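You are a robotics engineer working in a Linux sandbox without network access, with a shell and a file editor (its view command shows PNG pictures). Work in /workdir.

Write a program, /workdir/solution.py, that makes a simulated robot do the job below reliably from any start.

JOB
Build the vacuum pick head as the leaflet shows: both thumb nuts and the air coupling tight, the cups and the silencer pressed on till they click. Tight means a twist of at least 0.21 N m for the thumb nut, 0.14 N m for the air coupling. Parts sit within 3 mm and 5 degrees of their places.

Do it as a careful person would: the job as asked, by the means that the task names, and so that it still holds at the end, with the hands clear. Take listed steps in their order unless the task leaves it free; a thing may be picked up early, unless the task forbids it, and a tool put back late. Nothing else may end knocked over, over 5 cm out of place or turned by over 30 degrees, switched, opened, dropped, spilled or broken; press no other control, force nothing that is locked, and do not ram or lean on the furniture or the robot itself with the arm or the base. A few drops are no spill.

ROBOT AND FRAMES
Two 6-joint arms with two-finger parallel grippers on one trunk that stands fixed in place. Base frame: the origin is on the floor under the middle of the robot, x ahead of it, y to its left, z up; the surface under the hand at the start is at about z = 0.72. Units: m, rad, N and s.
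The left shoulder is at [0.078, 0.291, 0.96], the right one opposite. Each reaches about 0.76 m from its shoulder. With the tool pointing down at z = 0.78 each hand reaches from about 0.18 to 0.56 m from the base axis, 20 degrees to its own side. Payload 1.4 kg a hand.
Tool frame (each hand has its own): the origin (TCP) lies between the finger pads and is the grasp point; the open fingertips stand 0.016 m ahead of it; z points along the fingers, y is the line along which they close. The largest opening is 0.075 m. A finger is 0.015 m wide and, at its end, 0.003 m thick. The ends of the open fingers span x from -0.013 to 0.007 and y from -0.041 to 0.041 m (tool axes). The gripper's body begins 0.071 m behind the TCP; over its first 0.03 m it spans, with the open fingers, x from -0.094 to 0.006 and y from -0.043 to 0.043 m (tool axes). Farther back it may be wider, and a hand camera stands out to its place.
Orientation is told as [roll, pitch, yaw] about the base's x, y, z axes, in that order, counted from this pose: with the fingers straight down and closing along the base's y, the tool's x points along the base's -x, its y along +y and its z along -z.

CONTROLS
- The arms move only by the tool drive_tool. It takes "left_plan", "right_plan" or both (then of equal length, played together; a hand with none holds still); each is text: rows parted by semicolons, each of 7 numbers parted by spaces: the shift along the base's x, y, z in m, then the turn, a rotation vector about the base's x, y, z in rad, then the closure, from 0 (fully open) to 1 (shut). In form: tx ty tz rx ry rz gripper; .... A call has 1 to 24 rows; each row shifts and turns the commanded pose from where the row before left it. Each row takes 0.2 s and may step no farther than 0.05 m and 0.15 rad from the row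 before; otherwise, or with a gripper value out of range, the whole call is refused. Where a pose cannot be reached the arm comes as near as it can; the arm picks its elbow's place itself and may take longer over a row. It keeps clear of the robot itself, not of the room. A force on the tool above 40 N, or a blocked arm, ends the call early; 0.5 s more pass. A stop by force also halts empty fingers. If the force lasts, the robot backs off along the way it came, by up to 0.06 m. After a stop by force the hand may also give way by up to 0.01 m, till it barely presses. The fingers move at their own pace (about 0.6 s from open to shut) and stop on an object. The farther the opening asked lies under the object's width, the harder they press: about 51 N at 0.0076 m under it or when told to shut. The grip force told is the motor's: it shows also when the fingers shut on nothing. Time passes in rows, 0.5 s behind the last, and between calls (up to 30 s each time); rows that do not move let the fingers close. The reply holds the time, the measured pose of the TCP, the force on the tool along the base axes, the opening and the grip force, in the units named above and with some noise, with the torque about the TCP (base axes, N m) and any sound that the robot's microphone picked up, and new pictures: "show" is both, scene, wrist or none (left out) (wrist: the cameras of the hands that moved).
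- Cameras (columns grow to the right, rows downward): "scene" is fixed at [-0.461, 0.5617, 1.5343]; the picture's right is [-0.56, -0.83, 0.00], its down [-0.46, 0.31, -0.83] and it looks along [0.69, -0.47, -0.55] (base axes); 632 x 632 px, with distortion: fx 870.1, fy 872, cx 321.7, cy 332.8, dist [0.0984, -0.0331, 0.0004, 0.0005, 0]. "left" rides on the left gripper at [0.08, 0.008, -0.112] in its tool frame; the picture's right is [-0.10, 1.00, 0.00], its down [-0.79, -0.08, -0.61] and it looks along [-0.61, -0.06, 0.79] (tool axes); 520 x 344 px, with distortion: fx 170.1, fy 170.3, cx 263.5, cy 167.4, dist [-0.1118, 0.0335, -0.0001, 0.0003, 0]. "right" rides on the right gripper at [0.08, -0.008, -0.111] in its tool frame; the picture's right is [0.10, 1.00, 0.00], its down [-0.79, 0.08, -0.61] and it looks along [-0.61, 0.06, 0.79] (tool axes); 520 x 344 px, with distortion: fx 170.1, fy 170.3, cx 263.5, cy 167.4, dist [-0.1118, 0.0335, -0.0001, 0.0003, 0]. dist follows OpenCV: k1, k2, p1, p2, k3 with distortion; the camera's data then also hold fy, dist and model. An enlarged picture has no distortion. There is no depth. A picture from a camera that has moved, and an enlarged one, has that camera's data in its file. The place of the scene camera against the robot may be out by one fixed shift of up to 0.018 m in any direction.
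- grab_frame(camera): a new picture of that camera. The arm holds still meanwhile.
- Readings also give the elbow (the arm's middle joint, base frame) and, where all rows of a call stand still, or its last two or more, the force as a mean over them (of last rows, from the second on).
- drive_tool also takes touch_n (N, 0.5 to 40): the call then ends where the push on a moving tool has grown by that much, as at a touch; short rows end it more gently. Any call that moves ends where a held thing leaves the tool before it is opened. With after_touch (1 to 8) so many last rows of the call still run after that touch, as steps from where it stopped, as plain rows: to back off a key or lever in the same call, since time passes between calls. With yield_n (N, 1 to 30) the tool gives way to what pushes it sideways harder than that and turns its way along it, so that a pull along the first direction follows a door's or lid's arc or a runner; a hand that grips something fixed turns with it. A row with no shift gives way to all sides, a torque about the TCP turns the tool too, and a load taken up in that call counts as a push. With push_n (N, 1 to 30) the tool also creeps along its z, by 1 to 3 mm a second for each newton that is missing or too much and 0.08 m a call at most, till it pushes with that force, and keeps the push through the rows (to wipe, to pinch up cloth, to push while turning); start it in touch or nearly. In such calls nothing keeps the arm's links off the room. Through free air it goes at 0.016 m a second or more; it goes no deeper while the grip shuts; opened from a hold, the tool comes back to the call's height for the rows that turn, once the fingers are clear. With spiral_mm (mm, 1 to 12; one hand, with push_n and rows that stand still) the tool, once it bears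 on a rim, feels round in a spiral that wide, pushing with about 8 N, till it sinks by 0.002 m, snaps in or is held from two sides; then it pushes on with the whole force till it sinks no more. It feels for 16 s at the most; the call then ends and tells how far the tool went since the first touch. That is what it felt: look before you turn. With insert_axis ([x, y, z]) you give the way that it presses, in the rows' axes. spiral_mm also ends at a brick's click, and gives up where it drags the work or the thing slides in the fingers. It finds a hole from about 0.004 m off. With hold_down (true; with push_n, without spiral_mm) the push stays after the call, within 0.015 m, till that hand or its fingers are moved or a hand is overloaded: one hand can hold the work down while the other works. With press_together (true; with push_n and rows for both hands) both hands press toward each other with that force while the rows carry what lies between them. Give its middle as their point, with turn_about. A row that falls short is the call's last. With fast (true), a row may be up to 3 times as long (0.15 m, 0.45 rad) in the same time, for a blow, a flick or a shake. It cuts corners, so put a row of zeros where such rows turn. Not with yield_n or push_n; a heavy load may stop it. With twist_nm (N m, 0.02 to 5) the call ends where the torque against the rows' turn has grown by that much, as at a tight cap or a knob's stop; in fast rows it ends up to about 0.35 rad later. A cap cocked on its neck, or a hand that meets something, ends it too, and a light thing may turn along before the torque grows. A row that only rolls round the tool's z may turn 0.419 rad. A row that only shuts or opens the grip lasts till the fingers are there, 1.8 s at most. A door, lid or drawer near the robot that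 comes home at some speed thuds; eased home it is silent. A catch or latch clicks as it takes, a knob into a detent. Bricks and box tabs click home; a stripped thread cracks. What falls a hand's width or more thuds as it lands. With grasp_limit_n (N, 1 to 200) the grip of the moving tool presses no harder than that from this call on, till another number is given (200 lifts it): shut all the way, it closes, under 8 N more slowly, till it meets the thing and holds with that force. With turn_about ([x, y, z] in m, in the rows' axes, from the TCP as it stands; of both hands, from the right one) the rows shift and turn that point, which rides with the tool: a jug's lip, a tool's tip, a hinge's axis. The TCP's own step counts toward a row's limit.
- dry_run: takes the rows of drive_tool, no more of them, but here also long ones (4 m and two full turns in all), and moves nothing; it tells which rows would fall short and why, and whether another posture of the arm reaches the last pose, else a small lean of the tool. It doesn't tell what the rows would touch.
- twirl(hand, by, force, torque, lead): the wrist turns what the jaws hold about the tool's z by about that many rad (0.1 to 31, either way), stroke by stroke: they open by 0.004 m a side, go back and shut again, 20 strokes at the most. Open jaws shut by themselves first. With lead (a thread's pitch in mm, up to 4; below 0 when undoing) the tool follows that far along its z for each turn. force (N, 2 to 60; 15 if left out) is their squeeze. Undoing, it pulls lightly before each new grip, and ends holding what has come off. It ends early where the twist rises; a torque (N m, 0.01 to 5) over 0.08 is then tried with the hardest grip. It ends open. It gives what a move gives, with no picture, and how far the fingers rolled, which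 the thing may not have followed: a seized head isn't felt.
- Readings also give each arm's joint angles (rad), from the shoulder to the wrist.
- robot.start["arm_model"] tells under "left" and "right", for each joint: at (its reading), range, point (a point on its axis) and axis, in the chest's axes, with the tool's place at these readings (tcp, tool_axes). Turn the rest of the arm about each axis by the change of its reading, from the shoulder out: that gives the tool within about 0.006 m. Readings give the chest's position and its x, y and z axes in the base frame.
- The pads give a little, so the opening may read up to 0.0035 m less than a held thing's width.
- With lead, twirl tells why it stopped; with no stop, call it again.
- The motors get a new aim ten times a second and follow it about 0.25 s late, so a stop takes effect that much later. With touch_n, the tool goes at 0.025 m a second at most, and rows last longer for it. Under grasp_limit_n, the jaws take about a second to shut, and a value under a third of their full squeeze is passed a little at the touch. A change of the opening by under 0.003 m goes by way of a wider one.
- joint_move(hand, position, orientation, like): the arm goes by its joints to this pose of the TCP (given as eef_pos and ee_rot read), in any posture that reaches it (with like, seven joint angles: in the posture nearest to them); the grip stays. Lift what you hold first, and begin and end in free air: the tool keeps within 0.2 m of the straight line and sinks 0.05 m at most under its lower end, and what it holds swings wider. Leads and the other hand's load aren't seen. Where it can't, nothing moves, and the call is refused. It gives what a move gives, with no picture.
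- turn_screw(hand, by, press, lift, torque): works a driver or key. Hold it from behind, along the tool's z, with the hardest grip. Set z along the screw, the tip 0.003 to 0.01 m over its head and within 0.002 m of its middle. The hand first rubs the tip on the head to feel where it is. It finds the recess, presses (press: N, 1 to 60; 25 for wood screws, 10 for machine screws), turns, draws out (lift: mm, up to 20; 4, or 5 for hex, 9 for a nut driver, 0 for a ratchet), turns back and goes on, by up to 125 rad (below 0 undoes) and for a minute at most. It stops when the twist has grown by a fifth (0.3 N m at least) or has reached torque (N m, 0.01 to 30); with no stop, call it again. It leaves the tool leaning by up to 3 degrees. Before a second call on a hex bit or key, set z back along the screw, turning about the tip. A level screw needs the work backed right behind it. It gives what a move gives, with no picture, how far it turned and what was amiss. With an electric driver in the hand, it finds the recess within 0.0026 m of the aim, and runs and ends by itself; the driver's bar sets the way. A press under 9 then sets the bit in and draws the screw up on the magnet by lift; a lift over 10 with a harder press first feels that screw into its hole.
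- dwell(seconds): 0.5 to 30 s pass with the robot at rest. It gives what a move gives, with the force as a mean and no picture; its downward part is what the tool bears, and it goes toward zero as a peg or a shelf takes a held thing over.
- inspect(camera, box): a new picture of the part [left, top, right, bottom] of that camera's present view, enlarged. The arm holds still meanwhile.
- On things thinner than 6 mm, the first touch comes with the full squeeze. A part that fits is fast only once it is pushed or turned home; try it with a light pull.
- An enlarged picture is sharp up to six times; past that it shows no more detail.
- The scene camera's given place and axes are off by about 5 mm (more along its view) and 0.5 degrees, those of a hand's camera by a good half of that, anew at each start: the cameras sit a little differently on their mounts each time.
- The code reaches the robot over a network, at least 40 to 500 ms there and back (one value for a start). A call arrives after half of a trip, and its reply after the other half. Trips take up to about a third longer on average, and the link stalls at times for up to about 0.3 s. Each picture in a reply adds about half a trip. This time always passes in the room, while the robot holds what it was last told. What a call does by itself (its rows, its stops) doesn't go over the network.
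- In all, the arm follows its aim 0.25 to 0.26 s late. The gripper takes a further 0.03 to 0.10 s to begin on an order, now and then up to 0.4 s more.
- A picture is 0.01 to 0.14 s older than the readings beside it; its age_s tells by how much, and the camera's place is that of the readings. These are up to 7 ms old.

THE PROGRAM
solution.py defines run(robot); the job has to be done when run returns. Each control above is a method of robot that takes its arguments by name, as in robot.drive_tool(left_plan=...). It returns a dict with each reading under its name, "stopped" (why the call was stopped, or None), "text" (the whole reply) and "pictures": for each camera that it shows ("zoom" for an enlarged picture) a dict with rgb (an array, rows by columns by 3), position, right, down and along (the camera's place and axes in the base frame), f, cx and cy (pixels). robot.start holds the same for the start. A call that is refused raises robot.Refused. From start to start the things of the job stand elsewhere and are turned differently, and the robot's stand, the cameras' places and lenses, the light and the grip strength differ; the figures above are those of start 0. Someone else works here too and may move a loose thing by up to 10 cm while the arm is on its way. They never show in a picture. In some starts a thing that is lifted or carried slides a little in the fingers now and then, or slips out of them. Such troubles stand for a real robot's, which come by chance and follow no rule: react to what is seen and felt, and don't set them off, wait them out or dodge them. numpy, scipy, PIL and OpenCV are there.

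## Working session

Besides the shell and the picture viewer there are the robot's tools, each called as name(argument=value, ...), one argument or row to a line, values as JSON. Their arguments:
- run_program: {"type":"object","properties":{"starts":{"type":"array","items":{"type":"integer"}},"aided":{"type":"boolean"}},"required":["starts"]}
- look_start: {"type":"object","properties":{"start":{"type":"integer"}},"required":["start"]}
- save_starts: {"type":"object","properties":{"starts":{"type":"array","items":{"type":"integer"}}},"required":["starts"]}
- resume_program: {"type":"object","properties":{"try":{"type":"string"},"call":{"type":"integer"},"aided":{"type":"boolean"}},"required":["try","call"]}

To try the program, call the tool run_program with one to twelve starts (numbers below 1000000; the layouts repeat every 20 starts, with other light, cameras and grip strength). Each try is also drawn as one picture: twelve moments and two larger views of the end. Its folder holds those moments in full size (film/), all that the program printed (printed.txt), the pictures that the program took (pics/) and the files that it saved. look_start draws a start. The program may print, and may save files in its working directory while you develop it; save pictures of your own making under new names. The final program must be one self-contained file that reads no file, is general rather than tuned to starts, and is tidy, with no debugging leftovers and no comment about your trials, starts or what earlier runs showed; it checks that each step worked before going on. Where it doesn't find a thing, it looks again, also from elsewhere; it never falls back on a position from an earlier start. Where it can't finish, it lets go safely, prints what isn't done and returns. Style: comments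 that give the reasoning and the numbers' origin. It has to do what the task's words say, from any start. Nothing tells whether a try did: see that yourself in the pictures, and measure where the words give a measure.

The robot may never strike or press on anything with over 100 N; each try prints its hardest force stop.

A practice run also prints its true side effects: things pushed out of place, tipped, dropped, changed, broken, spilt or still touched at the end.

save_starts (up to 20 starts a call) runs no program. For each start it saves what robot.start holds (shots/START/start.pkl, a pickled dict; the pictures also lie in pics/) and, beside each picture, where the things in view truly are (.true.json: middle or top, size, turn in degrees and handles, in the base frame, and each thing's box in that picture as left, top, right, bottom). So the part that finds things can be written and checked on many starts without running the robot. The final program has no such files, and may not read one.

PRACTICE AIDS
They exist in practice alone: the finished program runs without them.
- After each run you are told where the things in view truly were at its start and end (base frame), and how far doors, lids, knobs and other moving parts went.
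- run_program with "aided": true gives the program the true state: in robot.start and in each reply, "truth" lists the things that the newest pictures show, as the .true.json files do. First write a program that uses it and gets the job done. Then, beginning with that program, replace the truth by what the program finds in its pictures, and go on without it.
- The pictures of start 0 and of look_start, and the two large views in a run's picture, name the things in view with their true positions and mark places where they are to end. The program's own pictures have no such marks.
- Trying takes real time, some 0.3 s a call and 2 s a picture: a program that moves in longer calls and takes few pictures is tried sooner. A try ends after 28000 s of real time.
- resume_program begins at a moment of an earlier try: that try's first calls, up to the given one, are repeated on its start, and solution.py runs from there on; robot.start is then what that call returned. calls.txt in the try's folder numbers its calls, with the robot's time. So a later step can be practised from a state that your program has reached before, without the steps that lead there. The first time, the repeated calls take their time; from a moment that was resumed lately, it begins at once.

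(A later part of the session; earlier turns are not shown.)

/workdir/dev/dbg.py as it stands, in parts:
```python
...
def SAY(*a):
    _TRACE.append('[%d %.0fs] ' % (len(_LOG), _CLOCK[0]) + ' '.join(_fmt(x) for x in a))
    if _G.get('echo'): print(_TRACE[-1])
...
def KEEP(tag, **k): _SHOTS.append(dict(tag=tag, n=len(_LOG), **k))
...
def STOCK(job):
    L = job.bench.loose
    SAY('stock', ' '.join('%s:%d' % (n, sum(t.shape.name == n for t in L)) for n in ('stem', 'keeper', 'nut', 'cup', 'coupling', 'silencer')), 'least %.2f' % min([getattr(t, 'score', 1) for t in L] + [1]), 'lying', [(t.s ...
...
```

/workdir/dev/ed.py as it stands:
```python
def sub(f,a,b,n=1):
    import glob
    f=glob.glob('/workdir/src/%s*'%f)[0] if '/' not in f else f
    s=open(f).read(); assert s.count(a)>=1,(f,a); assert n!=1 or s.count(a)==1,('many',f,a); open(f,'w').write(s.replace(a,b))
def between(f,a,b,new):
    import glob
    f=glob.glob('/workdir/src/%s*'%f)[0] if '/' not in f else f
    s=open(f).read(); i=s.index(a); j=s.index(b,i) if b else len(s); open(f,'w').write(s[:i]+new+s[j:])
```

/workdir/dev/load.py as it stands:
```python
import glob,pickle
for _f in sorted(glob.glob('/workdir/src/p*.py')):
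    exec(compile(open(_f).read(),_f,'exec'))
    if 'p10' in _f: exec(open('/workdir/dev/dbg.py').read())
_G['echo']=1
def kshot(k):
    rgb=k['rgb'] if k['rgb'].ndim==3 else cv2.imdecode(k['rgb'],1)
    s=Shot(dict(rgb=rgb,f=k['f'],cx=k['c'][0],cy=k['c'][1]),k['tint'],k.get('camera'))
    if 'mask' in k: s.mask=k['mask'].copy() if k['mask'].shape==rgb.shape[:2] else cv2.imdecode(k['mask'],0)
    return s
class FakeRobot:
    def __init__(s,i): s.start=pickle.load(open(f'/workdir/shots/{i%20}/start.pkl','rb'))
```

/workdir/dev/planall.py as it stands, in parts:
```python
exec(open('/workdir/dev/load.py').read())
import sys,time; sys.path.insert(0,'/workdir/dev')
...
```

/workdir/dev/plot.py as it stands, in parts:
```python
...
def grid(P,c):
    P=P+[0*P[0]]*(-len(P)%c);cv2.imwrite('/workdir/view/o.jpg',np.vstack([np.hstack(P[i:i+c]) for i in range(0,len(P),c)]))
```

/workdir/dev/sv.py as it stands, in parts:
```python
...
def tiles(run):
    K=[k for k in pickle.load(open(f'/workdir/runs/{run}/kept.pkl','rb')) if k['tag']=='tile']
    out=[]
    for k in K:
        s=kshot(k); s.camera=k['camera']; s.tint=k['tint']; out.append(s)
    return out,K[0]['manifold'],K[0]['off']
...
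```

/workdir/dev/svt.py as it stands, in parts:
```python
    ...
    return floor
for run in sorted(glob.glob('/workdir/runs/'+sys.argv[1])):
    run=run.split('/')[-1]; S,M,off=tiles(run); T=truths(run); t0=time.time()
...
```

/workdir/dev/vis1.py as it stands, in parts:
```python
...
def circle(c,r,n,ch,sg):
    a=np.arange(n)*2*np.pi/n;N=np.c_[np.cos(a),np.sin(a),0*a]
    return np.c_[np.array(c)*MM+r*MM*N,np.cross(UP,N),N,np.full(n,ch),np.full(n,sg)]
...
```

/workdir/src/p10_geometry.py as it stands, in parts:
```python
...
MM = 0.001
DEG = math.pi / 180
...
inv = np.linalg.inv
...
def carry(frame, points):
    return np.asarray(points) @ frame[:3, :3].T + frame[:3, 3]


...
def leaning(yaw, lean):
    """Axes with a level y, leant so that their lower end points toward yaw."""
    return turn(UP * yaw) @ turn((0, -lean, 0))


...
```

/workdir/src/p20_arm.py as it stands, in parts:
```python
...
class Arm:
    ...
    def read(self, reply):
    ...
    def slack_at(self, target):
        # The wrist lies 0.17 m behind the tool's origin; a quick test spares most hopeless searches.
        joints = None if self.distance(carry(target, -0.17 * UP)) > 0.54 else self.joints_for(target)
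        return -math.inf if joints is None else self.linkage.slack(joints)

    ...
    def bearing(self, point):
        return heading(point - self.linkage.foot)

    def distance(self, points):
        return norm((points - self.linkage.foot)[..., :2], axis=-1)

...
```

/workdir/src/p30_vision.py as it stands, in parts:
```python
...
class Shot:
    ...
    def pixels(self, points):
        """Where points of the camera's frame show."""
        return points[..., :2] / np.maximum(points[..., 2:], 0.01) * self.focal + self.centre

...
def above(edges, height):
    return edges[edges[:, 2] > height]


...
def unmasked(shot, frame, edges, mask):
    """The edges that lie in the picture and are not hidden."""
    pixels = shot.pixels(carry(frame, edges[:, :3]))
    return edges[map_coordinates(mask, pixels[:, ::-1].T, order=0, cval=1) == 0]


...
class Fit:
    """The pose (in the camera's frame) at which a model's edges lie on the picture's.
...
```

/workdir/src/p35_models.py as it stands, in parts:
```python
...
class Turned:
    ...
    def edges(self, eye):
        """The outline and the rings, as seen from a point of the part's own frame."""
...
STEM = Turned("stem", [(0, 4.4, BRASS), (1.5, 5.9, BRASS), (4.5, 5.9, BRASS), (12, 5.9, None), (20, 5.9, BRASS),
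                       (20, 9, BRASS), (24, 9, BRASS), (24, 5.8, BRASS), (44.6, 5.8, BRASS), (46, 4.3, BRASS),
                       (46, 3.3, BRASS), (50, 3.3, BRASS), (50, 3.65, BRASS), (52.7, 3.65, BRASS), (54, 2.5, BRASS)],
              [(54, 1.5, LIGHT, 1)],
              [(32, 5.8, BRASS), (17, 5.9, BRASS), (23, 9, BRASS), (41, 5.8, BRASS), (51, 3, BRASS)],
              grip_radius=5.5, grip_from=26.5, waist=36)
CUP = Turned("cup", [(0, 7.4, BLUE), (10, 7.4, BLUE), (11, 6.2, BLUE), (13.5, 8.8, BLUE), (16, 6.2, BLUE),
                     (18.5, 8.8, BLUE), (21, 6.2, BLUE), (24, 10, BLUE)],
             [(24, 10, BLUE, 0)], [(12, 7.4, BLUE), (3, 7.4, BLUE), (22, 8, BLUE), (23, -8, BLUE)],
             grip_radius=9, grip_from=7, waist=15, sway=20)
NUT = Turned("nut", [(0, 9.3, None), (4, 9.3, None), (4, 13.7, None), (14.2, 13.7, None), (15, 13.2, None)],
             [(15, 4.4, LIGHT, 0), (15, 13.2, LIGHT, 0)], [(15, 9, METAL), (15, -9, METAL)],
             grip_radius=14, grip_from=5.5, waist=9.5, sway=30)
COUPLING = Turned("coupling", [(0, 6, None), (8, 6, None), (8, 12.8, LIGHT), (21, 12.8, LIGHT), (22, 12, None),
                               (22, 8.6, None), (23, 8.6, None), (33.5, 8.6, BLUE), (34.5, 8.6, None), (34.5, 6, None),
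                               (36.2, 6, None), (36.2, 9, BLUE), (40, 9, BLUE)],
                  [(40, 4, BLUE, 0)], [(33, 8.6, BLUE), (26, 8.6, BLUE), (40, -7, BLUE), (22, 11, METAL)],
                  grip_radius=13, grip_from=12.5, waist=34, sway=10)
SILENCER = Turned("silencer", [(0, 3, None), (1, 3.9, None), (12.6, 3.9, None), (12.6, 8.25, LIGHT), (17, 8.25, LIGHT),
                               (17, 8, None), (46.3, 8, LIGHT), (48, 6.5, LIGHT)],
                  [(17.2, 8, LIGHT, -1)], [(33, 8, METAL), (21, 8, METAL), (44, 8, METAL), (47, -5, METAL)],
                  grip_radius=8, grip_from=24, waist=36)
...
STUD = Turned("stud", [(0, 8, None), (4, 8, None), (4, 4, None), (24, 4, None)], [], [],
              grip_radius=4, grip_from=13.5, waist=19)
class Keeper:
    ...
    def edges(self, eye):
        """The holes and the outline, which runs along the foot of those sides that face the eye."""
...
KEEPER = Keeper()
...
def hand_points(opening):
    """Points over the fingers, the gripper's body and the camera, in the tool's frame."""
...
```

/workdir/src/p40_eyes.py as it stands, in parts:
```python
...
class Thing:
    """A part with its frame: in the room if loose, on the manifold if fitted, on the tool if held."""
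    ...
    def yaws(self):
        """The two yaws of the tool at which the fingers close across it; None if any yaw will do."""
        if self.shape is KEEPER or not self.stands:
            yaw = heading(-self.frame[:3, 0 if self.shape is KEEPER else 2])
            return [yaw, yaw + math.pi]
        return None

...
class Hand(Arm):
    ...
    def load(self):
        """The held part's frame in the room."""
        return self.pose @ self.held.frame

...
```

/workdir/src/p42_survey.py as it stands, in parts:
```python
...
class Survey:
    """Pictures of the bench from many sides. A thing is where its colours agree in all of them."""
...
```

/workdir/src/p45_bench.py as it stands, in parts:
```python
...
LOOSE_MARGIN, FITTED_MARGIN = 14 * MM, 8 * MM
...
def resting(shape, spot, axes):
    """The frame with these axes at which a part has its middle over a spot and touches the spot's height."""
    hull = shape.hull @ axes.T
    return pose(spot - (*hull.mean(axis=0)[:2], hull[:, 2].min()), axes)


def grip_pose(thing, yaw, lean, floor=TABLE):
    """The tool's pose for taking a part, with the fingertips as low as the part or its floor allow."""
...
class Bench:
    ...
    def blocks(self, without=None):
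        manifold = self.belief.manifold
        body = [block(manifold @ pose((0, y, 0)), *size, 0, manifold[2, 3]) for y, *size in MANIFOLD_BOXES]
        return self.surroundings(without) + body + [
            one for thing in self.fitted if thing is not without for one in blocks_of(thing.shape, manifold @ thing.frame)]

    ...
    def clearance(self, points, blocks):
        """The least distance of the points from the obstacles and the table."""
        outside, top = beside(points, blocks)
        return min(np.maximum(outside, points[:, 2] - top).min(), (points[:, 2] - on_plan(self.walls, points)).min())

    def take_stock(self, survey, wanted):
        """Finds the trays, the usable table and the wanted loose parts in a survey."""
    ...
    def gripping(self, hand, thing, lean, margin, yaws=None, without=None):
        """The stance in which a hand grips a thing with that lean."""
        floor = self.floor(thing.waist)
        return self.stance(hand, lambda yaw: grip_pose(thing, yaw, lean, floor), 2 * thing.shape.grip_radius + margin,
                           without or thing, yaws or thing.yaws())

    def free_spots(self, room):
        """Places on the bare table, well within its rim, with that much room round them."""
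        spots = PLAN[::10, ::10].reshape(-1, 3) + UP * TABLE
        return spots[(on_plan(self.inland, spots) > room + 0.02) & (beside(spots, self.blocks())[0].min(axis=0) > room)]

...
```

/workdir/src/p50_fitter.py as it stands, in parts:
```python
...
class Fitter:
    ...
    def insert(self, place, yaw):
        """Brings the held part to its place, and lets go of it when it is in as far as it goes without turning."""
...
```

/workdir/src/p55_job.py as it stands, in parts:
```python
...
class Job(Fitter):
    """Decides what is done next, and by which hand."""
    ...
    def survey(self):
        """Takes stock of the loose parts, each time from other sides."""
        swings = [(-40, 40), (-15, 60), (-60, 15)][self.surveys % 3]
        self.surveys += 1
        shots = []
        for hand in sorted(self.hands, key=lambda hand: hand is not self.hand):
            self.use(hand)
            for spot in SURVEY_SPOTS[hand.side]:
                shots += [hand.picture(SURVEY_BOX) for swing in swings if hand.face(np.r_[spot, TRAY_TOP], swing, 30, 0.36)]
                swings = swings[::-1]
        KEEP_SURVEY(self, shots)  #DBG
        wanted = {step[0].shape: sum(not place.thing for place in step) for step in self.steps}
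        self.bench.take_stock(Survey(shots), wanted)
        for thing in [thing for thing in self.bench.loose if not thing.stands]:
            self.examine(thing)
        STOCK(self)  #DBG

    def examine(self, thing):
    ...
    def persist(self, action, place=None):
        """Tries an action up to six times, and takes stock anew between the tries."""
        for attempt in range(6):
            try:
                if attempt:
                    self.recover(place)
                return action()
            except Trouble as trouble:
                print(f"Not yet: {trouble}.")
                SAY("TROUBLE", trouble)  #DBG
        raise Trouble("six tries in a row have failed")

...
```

```bash
cd /workdir && for s in 21 27 29 30 38; do grep -E "\] ((load|part|seat) .*silencer|plan the sil)" runs/031_start$s/trace.txt | cut -c1-110 | head -5;  sed -n '/plan the sil/,$p' runs/031_start$s/trace.txt | grep -E "\] (in|not in|pressed)" | cut -c1-210 | sed -n '1p;$p'; done
cat > dev/data.py <<'E'
exec(open('/workdir/dev/load.py').read())
SHAPES={s.name:s for s in (STEM,CUP,NUT,COUPLING,SILENCER,KEEPER,STUD)}
def data(pattern,tags,what=None):
    out=[]
    for d in sorted(glob.glob('/workdir/runs/'+pattern)):
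        for k in pickle.load(open(d+'/kept.pkl','rb')):
            if k['tag'] in tags and (what is None or k.get('what')==what): k['run']=d.split('/')[-1]; out.append(k)
    return out
def draw(shot,fits,text='',size=260,pad=25):
    px=np.vstack([f.pixels for f in fits]); lo=px.min(0)-pad; hi=px.max(0)+pad; s=size/(hi-lo).max(); c=(lo+hi)/2
    M=np.array([[s,0,size/2-s*c[0]],[0,s,size/2-s*c[1]]]); im=cv2.warpAffine(shot.rgb,M,(size,size),flags=cv2.INTER_CUBIC)
    for f in fits:
        for q,g in zip(f.pixels,f.good): cv2.circle(im,tuple(int(round(x*8)) for x in M@np.r_[q,1]),6,(0,255,0) if g else (255,0,255),-1,cv2.LINE_AA,3)
    cv2.putText(im,text,(3,14),0,.45,(255,255,0),1); return im
def sheet(ims,cols):
    ims=ims+[0*ims[0]]*(-len(ims)%cols)
    cv2.imwrite('/workdir/view/o.jpg',np.vstack([np.hstack(ims[i:i+cols]) for i in range(0,len(ims),cols)])[...,::-1],[1,92])
def refit(k,shape,reaches=(10,6,4,3,2,2),shot=None,start=None):
    shot=shot or kshot(k)
    deck=-1 if k['tag']!='seat' else {'silencer':13,'coupling':9,'nut':1,'cup':-13,'stem':21,'keeper':-3}[shape.name]*MM
    model=lambda frame: unmasked(shot,frame,above(shape.edges(inv(frame)[:3,3]),deck),shot.mask)
    return shot,Fit(shot,k['guess'],k['prior'],model,reaches,k['frame'] if start is None else start)
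E
cat > /tmp/t.py <<'E'
exec(open('/workdir/dev/data.py').read())
D=data('031_start[23][1789]',('load','part','seat'),'silencer'); print(len(D))
ims=[]
for tag in ('load','part','seat'):
    E=[k for k in D if k['tag']==tag]
    for k in E[::max(1,len(E)//4)][:4]:
        s,f=refit(k,SILENCER); ims.append(draw(s,[f],'%s %d %.2f'%(k['run'][-2:],k['n'],f.share),380,35))
sheet(ims,4)
E
python3 /tmp/t.py
```

```text
[755 1209s] plan the silencer at +32 mm along the manifold left 2.36 [0.52  0.15  0.768] -18.27 40.00
[759 1220s] part 119/0.86 silencer [-6.2  0.9  2.3  0.6  0.3  0. ] 
[767 1229s] load 88/1.00 silencer [-0.739  0.164 -0.338  0.256  0.066  0.001] 
[770 1233s] load 85/0.96 silencer [-0.065 -0.244  0.074 -0.321 -0.013 -0.   ] 
[802 1269s] load 78/0.90 silencer [-0.161 -0.222  0.104 -0.353 -0.123 -0.   ] 
[793 1257s] not in (0.4 0.0 4.2|0.1) (2.3 -1.3 -0.4|-0.1) (2.4 -1.3 0.2|-0.0) (1.7 -1.3 -0.1|-0.1) (0.8 -0.8 -0.9|-0.1) (0.9 -0.8 -0.5|-0.0) (1.0 -0.7 -0.5|-0.1) (1.1 -0.5 -0.6|-0.1) (1.5 -0.4 0.1|-0.1) (1.3 -0
[954 1434s] not in (-0.2 -0.3 2.3|-0.2) (1.8 -2.2 0.1|-0.2) (2.0 -2.4 0.1|-0.2) (1.7 -2.4 0.2|0.2) (1.4 -2.0 -0.6|0.2) (1.6 -1.9 -0.7|0.2) (1.7 -1.9 0.4|-0.1) (1.4 -1.0 0.1|-0.2) (1.2 -0.9 -0.3|-0.2) (1.2 -0.9 
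[750 1080s] plan the silencer at +32 mm along the manifold left 1.81 [0.54  0.218 0.768] -9.77 24.00
[754 1090s] part 93/0.66 silencer [-2.7  0.4  0.9  0.4  0.6  0. ] PIC
[762 1098s] load 67/0.87 silencer [-1.2 -0.2  0.8 -0.3  1.  -0. ] 
[765 1102s] load 72/0.94 silencer [-0.461  0.157  0.346  0.286  0.12   0.   ] 
[797 1132s] load 72/0.94 silencer [-0.129 -0.004  0.089  0.02  -0.005  0.   ] 
[788 1122s] not in (0.6 -0.3 3.7|-0.1) (1.1 -0.7 0.0|-0.0) (0.8 -1.4 -0.3|-0.1) (1.0 -1.4 -0.7|-0.2) (0.6 -1.2 -0.4|-0.1) (0.6 -1.1 -0.4|-0.0) (0.6 -0.7 -0.7|-0.1) (0.7 -0.7 -0.7|-0.1) (0.8 -0.7 -0.7|-0.1) (0.9
[805 1140s] pressed 4 [-2.   0.8 -0.1  0.1  0.5  0. ] snap
[701 1111s] plan the silencer at +32 mm along the manifold left 2.63 [0.674 0.232 0.768] -6.37 40.00
[705 1122s] part 96/0.69 silencer [-4.3 -1.2 -0.4  0.4 -0.   0. ] PIC
[714 1132s] load 87/0.92 silencer [ 0.1 -0.1 -0.6 -0.2  1.2  0. ] 
[717 1137s] load 89/0.94 silencer [-0.001 -0.155 -0.014 -0.283  0.057  0.   ] 
[731 1154s] seat 93/0.74 silencer [ 0.147 -0.452  0.49   0.603 -0.326  0.   ] 
[724 1145s] in 1 (-1.8 0.4 0.3|-0.1) (-1.1 -0.3 -1.5|-0.2) (-4.1 0.9 -9.4|-0.1)
[726 1149s] pressed 4 [-3.2  0.3 -1.3  0.3  0.5 -0.3] snap
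[889 1283s] plan the silencer at +32 mm along the manifold left 1.31 [0.534 0.324 0.768] 2.91 8.00
[892 1288s] part 105/0.77 silencer [ 0.1 -1.6  0.8  0.5  0.9 -0. ] 
[903 1298s] load 50/0.91 silencer [-0.6  0.1  0.3  0.3  1.  -0. ] 
[906 1302s] load 54/0.93 silencer [-0.091 -0.007  0.077  0.077  0.017 -0.   ] 
[939 1334s] load 51/0.91 silencer [ 0.011 -0.138  0.047 -0.314 -0.082  0.   ] 
[930 1324s] not in (-0.3 1.7 1.1|-0.0) (0.7 1.1 -0.1|0.0) (0.3 1.0 -0.2|0.0) (0.2 0.9 -0.3|0.1) (0.2 0.5 -0.5|0.1) (0.0 0.1 -0.5|0.0) (0.1 0.1 -0.5|-0.0) (0.6 0.0 -0.4|0.0) (0.8 -0.1 0.0|0.0) (1.1 0.3 -0.6|-0.1
[947 1342s] pressed 4 [-1.2 -0.1 -0.1  0.  -0.1 -0.3] snap
[691 1023s] plan the silencer at +32 mm along the manifold left 1.06 [0.458 0.312 0.768] 1.73 0.00
[694 1027s] part 102/0.72 silencer [ 0.  -1.8  0.8  0.4  0.5  0. ] 
[702 1036s] load 47/0.89 silencer [-0.2 -0.1  0.2  0.2  1.9  0. ] 
[705 1040s] load 52/0.93 silencer [-0.     0.034  0.039  0.042 -0.007 -0.   ] 
[725 1060s] seat 107/0.89 silencer [-0.523 -0.271 -0.149 -0.595  0.277  0.   ] 
[718 1052s] in 4 (0.4 -1.0 2.8|-0.1) (1.1 -1.2 -1.3|-0.1) (0.7 -1.2 -1.5|-0.0) (0.7 -1.0 -1.7|-0.1) (0.5 -0.7 -1.9|-0.2) (-1.5 1.1 -5.1|0.0)
[720 1055s] pressed 4 [-0.64  -0.188 -0.6   -0.394  0.116 -0.013] snap
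52
```

View /workdir/view/o.jpg

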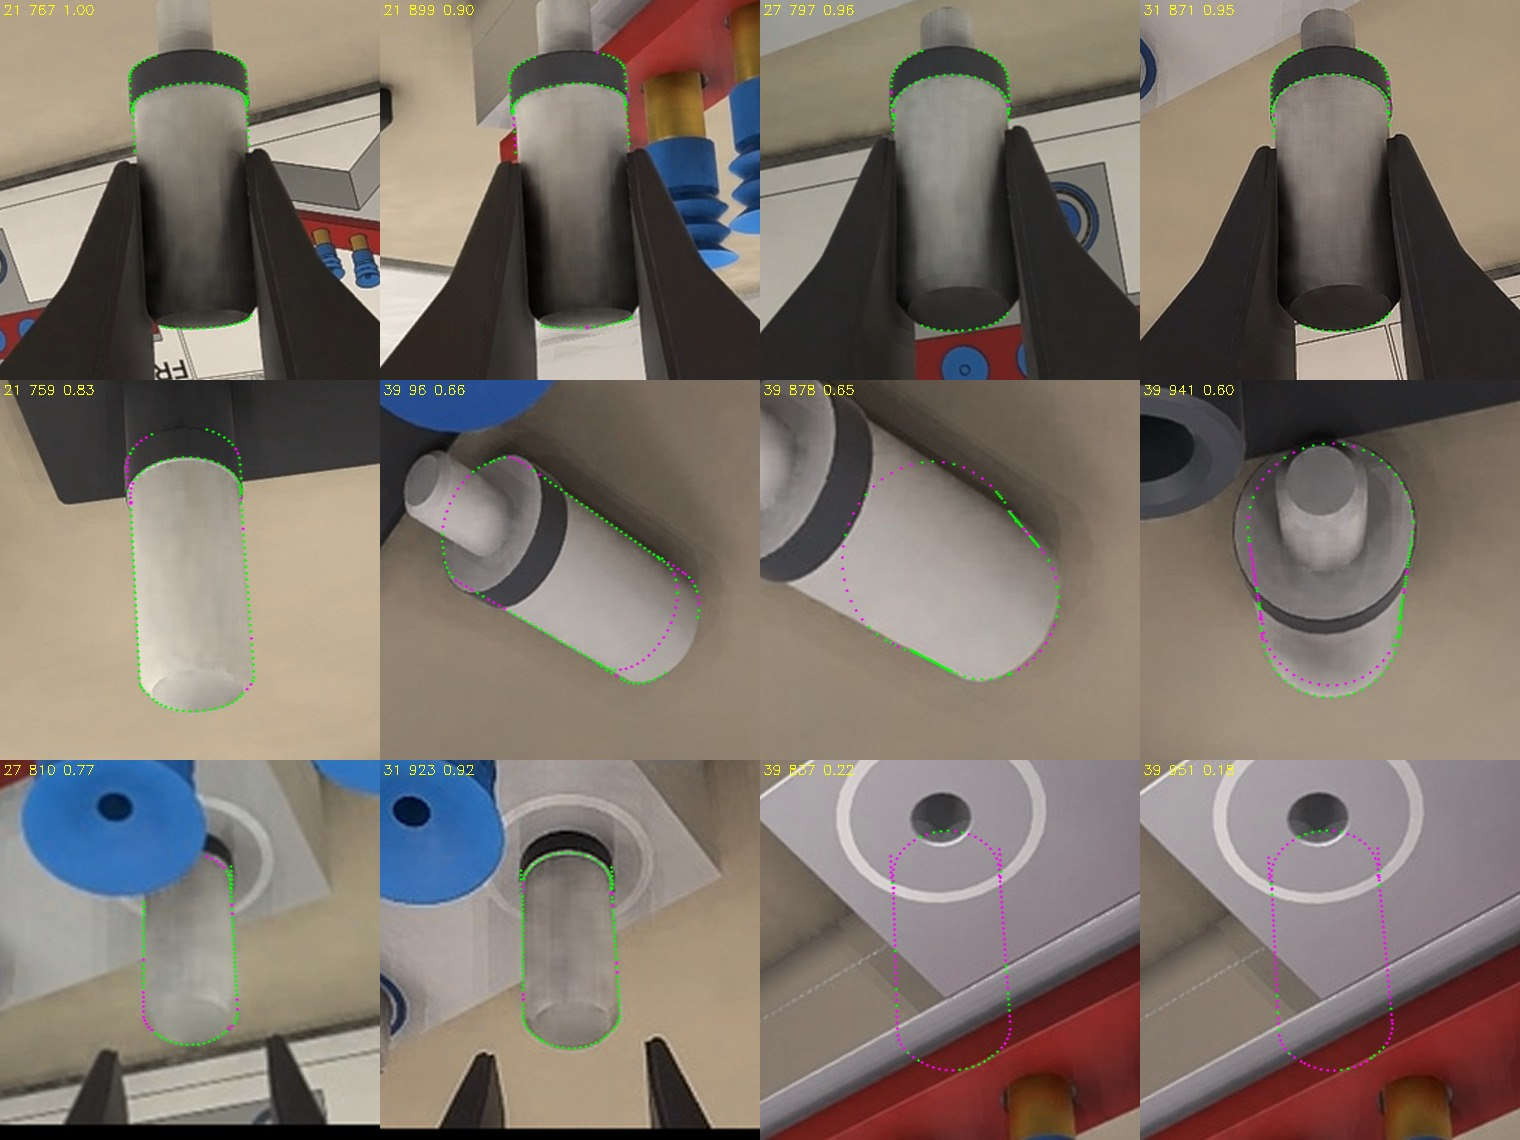

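```bash
cd /workdir && for s in 26 33 39 30; do echo == $s; grep -E "\] (stock|TROUBLE|set down)|PIC" runs/031_start$s/trace.txt | grep -v "man " | cut -c1-250 | head -9; done; cat > /tmp/t.py <<'E'
exec(open('/workdir/dev/data.py').read())
ims=[]
for run,p in (('26',(.449,.189,.74)),('33',(.441,-.226,.741)),('39',(.56,.2,.735)),('39',(.463,.151,.729))):
    D=data('031_start'+run,('survey1',)); n=0
    for k in D:
        s=kshot(k); q=s.pixels(carry(inv(s.camera),np.array(p)))
        if (q>40).all() and (q<np.array(s.mask.shape[::-1])-40).all() and not s.mask[int(q[1]),int(q[0])] and n<4:
            sc=3.0; ims.append(cv2.warpAffine(s.rgb,np.array([[sc,0,190-sc*q[0]],[0,sc,150-sc*q[1]]]),(380,300),flags=cv2.INTER_CUBIC)); n+=1
    ims+=[0*ims[0]]*(4-n)
sheet(ims,4)
E
python3 /tmp/t.py
```

```text
== 26
[90 120s] part 79/0.71 stem [ -48.9  -18.6   -5.3    5.9    2.4 -169.7] PIC
[93 125s] part 59/0.41 stem [-2.7  3.   3.1 -2.4  5.9 -4.1] PIC
[93 125s] stock stem:6 keeper:1 nut:2 cup:6 coupling:1 silencer:1 least 0.60 lying [('stem', array([0.45, 0.2 , 0.74]), array([0.9 , 0.42, 0.07]))]
[104 139s] load 71/0.68 stem [ 0.194 -0.485  0.02  -0.736  0.254  0.001] PIC
[233 283s] TROUBLE no stem is found within reach
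[243 294s] seat 9/0.09 stem [ 0.  -0.  19.6  0.1  0.4  0. ] PIC
[284 358s] part 116/0.76 stem [ -52.2  -15.9    1.8  -11.    -2.9 -176.7] PIC
[287 363s] part 103/0.73 stem [-2.1  1.   0.  -0.1  0.  -0.3] PIC
[287 363s] stock stem:1 keeper:1 nut:2 cup:6 coupling:1 silencer:1 least 0.61 lying [('stem', array([0.45, 0.19, 0.74]), array([ 0.94,  0.3 , -0.13]))]
== 33
[89 121s] part 185/0.98 cup [-12.1  24.4  -1.8  -5.1   6.7 179.2] PIC
[92 127s] part 138/0.98 cup [-0.402 -0.22   0.003 -0.067 -0.035  0.028] PIC
[92 127s] stock stem:6 keeper:1 nut:2 cup:6 coupling:1 silencer:1 least 0.48 lying [('cup', array([ 0.45, -0.23,  0.74]), array([ 0.49, -0.87,  0.09]))]
[351 514s] TROUBLE the left hand was stopped: stopped in row 11 (left hand): the held thing left the tool; the commanded pose is now the measured one
[369 539s] TROUBLE the left hand was stopped: stopped in row 10 (left hand): the held thing left the tool; the commanded pose is now the measured one
[388 565s] TROUBLE the left hand was stopped: stopped in row 10 (left hand): the held thing left the tool; the commanded pose is now the measured one
[515 794s] TROUBLE the right hand was stopped: stopped in row 10 (right hand): the held thing left the tool; the commanded pose is now the measured one
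[711 1033s] part 139/0.99 cup [-0.561  0.568 -0.752 -0.13  -0.025  0.439] PIC
[721 1042s] TROUBLE there is no place to set the cup down
== 39
[90 123s] part 156/0.95 stem [-6.9 -3.   4.5 -2.3 -8.5 -8.8] PIC
[93 128s] part 156/0.94 stem [-0.817 -0.191 -0.19   0.161  0.248 -0.298] PIC
[96 133s] part 93/0.67 silencer [-2.8  2.9 -4.9  1.3  9.6  7.7] PIC
[99 139s] part 84/0.59 silencer [ 3.1 -1.3  0.3  0.   1.4 -1. ] PIC
[99 139s] stock stem:6 keeper:1 nut:2 cup:6 coupling:1 silencer:1 least 0.54 lying [('stem', array([0.45, 0.15, 0.73]), array([-0.9 ,  0.41, -0.15])), ('silencer', array([0.63, 0.27, 0.73]), array([-0.97,  0.14,  0.19]))]
[240 300s] part 116/0.91 stem [ 0.064 -0.117 -0.16  -0.053 -0.048  0.193] PIC
[251 310s] load 29/0.67 stem [-0.054  0.233  0.107  0.213  0.183 -0.   ] PIC
[258 322s] set down [ 2.7  1.2  1.3  0.4 -0.6 -0.1]
[272 338s] load 46/0.74 stem [ 0.013  0.069  0.09  -0.007  0.502  0.   ] PIC
== 30
[87 118s] stock stem:6 keeper:1 nut:1 cup:6 coupling:1 silencer:1 least 0.58 lying []
[337 419s] set down [ 0.8  1.8  2.1  0.2 -0.1  0.2]
[448 614s] TROUBLE no nut is found within reach
[459 631s] seat 20/0.19 nut [-0.2 -0.1 -1.5  0.2 -0.6  0. ] PIC
[496 682s] stock stem:0 keeper:0 nut:1 cup:6 coupling:1 silencer:1 least 0.58 lying []
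[500 694s] part 17/0.16 nut [-4.4 -6.8 -1.6  0.1  0.3  0. ] PIC
[500 694s] TROUBLE a nut is not where it was
[510 707s] seat 21/0.20 nut [-0.  -0.  -1.2  0.2 -0.1  0. ] PIC
[547 756s] stock stem:0 keeper:0 nut:1 cup:6 coupling:1 silencer:1 least 0.49 lying []
```

View /workdir/view/o.jpg

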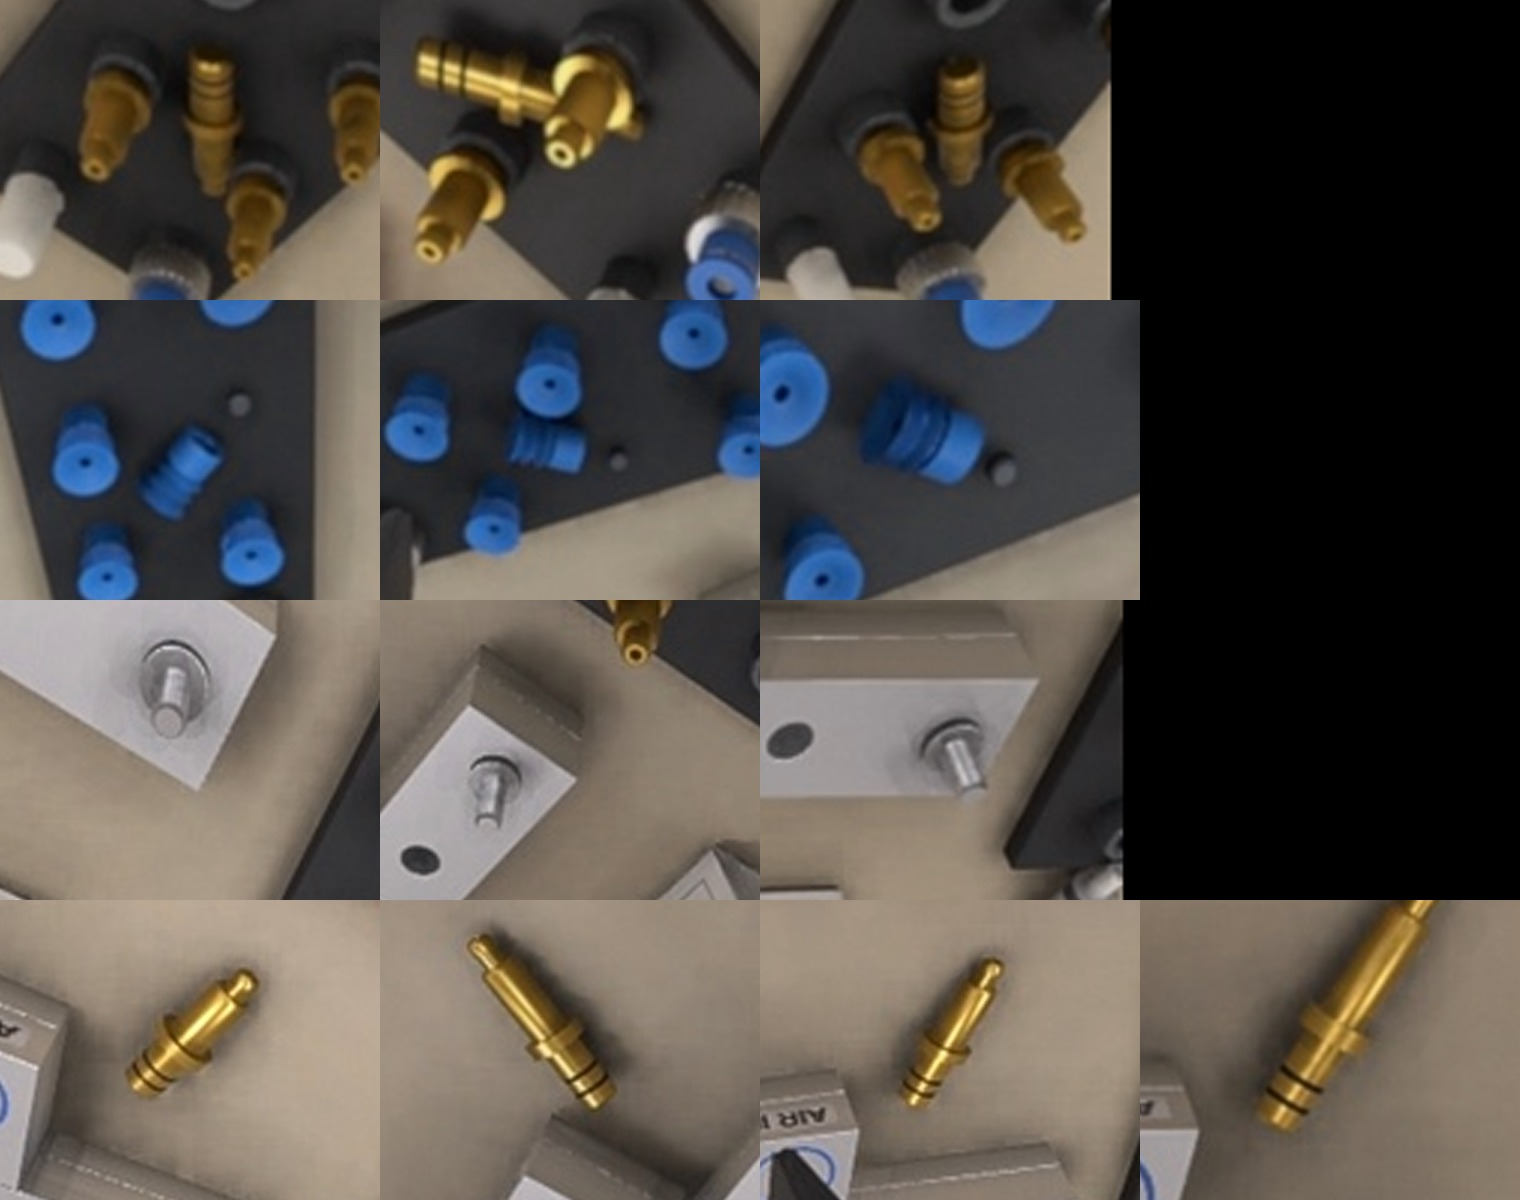

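```bash
cd /workdir && cat >> dev/dbg.py <<'E'
def STATE(job, why):
    th = lambda t: t and (t.shape.name, t.frame, t.doubt)
    b = job.bench
    KEEP('state', why=str(why), mean=job.belief.mean.copy(), cov=job.belief.cov.copy(), loose=[th(t) for t in b.loose], fitted=[th(t) for t in b.fitted], trays=b.trays, rest=b.keeper_rest,
         walls=b.walls.astype('f4'), inland=b.inland.astype('f4'), hand=job.hands.index(job.hand), hands=[(h.eye, h.joints, th(h.held)) for h in job.hands], places=[p.thing and b.fitted.index(p.thing) for p in job.places])
E
cat >> dev/data.py <<'E'
def restore(k):
    J=Job(FakeRobot(int(k['run'].split('start')[1]))); B=J.bench
    def th(t):
        if not t: return None
        x=Thing(SHAPES[t[0]],t[1]); x.doubt=t[2]; return x
    J.belief.mean[:]=k['mean']; J.belief.cov[:]=k['cov']; B.loose=[th(t) for t in k['loose']]; B.fitted=[th(t) for t in k['fitted']]; B.trays=k['trays']; B.keeper_rest=k['rest']; B.walls=k['walls']; B.inland=k['inland']
    for h,(e,q,held) in zip(J.hands,k['hands']): h.eye,h.joints,h.held=e,q,th(held)
    J.hand=J.hands[k['hand']]
    for p,i in zip(J.places,k['places']): p.thing=None if i is None else B.fitted[i]
    return J
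def resurvey(run,n=1,wanted=None):
    D=data(run,('survey%d'%n,)); J=Job(FakeRobot(int(run.split('start')[1]))); J.belief.mean[:]=D[0]['mean']
    J.bench.fitted=[Thing(SHAPES[a],f) for a,f in D[0]['fitted']]
    w={s[0].shape:len(s)-sum(t.shape is s[0].shape for t in J.bench.fitted) for s in J.steps}
    J.sv=Survey([kshot(k) for k in D]); J.bench.take_stock(J.sv,wanted or w); return J
E
python3 - <<'E'
import sys; sys.path.insert(0,'/workdir/dev')
from ed import *
sub('p55','''                SAY("TROUBLE", trouble)  #DBG
''','''                SAY("TROUBLE", trouble); STATE(self, trouble)  #DBG
''')
sub('p55','''        STOCK(self)  #DBG
''','''        STOCK(self); STATE(self, "survey")  #DBG
''')
E
grep -A14 "\[711 " runs/031_start33/trace.txt | cut -c1-170 | head -6;  sed -n '/\[233 /,/\[300 /p' runs/031_start39/trace.txt | cut -c1-150 | head -30
cat > /tmp/t.py <<'E'
exec(open('/workdir/dev/data.py').read())
J=resurvey('031_start33'); B=J.bench; hand=J.hands[0]
B.loose=[t for t in B.loose if t.shape in (COUPLING,SILENCER)]
shape=CUP
spots=B.free_spots(shape.radius+20*MM); print(len(spots))
spots=spots[hand.distance(spots)>.24]; spots=spots[np.argsort(hand.distance(spots))][:60]; print(spots[::6],hand.distance(spots[::6]))
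for spot in spots[::6]:
    yaw=hand.bearing(spot)+math.pi
    thing=Thing(shape,resting(shape,spot,leaning(yaw,-math.pi/2)))
    t=grip_pose(thing,thing.yaws()[0],46*DEG)
    print(thing.frame[:3,2],thing.waist,B.gripping(hand,thing,46*DEG,LOOSE_MARGIN,thing.yaws()[:1]),B.clearance(carry(t,hand_points(.032)),B.blocks()),hand.slack_at(t))
E
python3 /tmp/t.py
```

```text
[711 1033s] part 139/0.99 cup [-0.561  0.568 -0.752 -0.13  -0.025  0.439] PIC
[716 1038s] grip [ 1.1 -0.3  0.8]
[721 1042s] load 72/1.00 cup [ 0.5  1.4 -0.1  3.4 -0.7 -0. ] 
[721 1042s] TROUBLE there is no place to set the cup down
[727 1057s] man 822/0.97 0.03 [ 1.5 -0.7  0.1 -0.  -0.3 -0.2] 
[727 1057s] TROUBLE there is no place to set the cup down
[0 0s] keeper [0.61, 0.79]
266
[[ 0.3  -0.28  0.72]
 [ 0.26 -0.14  0.72]
 [ 0.32 -0.2   0.72]
 [ 0.34 -0.14  0.72]
 [ 0.4  -0.14  0.72]
 [ 0.36 -0.04  0.72]
 [ 0.36  0.    0.72]
 [ 0.34  0.04  0.72]
 [ 0.34  0.06  0.72]
 [ 0.5  -0.12  0.72]] [0.24 0.26 0.28 0.32 0.38 0.4  0.42 0.44 0.46 0.48]
[-1.   -0.08  0.  ] [ 0.3  -0.28  0.73] (inf, None) -0.04709660314253901 -0.013285111279136785
[-0.78 -0.62  0.  ] [ 0.26 -0.14  0.73] (inf, None) -0.06334157678005801 0.03887271732412234
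[-0.93 -0.36  0.  ] [ 0.32 -0.2   0.73] (inf, None) -0.022964805222131138 0.12875098558551423
[-0.87 -0.5   0.  ] [ 0.34 -0.14  0.73] (np.float64(0.9827066971510285), 0.5186074870286829) 0.001499971389770427 0.30091255457067145
[-0.91 -0.43  0.  ] [ 0.4  -0.14  0.73] (np.float64(0.9819935739624367), 0.43936088728459155) 0.001499971389770427 0.5211509469611046
[-0.76 -0.65  0.  ] [ 0.36 -0.04  0.73] (np.float64(0.9828883346308491), 0.7137098623140189) 0.001499971389770427 0.6080508073855264
[-0.71 -0.71  0.  ] [ 0.36 -0.    0.73] (np.float64(0.9829137668867881), 0.7850647189283125) 0.001499971389770427 0.7264719663374319
[-0.64 -0.77  0.  ] [0.34 0.04 0.73] (np.float64(0.9830593279146465), 0.8815831775790482) 0.001499971389770427 0.7978441888997119
[-0.61 -0.79  0.  ] [0.34 0.06 0.73] (np.float64(0.9830196662930614), 0.9094838339539536) 0.001499971389770427 0.8674992704256751
[-0.93 -0.38  0.  ] [ 0.5  -0.12  0.73] (inf, None) -0.005015048745509232 0.8176675758655029
```

```bash
cd /workdir && ls . src dev runs | head -150 && wc -l src/*
```

```text
.:
build.py
dev
mont.py
pics
runs
shots
solution.py
src
start0
view

dev:
a1.py
a3.py
a4.py
a5.py
a6.py
a7.py
a8.py
a9.py
base.py
common.py
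data.py
dbg.py
e1.py
e10.py
e11.py
e12.py
e13.py
e14.py
e15.py
e16.py
e17.py
e18.py
e19.py
e2.py
e20.py
e21.py
e22.py
e3.py
e4.py
e5.py
e6.py
e7.py
e8.py
e9.py
ed.py
far.py
far2.py
fit0.py
jsteps.py
lay.py
load.py
planall.py
plot.py
prof.py
src_v0
steps.py
sv.py
svt.py
tau.py
truth.py
vis0.py
vis1.py

runs:
002_start4
003_start3
003_start6
003_start7
003_start9
004_start0
005_start9
006_start13
006_start16
006_start2
006_start5
007_start0
008_start0
009_start0
010_start0
011_start0
011_start7
012_start0
013_start0
014_start0
015_start0
016_start0
017_start0
018_start0
019_start0
020_start0
021_start0
022_start0
023_start0
024_start0
025_start11
025_start13
025_start19
025_start2
025_start6
025_start9
026_start0
026_start1
026_start11
026_start12
026_start13
026_start17
026_start18
026_start19
026_start6
026_start9
027_start12
028_start0
028_start5
029_start0
029_start5
030_start1
030_start11
030_start12
030_start2
030_start3
030_start8
031_start21
031_start23
031_start26
031_start27
031_start29
031_start30
031_start31
031_start32
031_start33
031_start34
031_start38
031_start39

src:
p10_geometry.py
p20_arm.py
p30_vision.py
p35_models.py
p40_eyes.py
p42_survey.py
p45_bench.py
p50_fitter.py
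p55_job.py
p60_run.py
  111 src/p10_geometry.py
  308 src/p20_arm.py
  194 src/p30_vision.py
  174 src/p35_models.py
  173 src/p40_eyes.py
  141 src/p42_survey.py
  198 src/p45_bench.py
  356 src/p50_fitter.py
  294 src/p55_job.py
   12 src/p60_run.py
 1961 total
```

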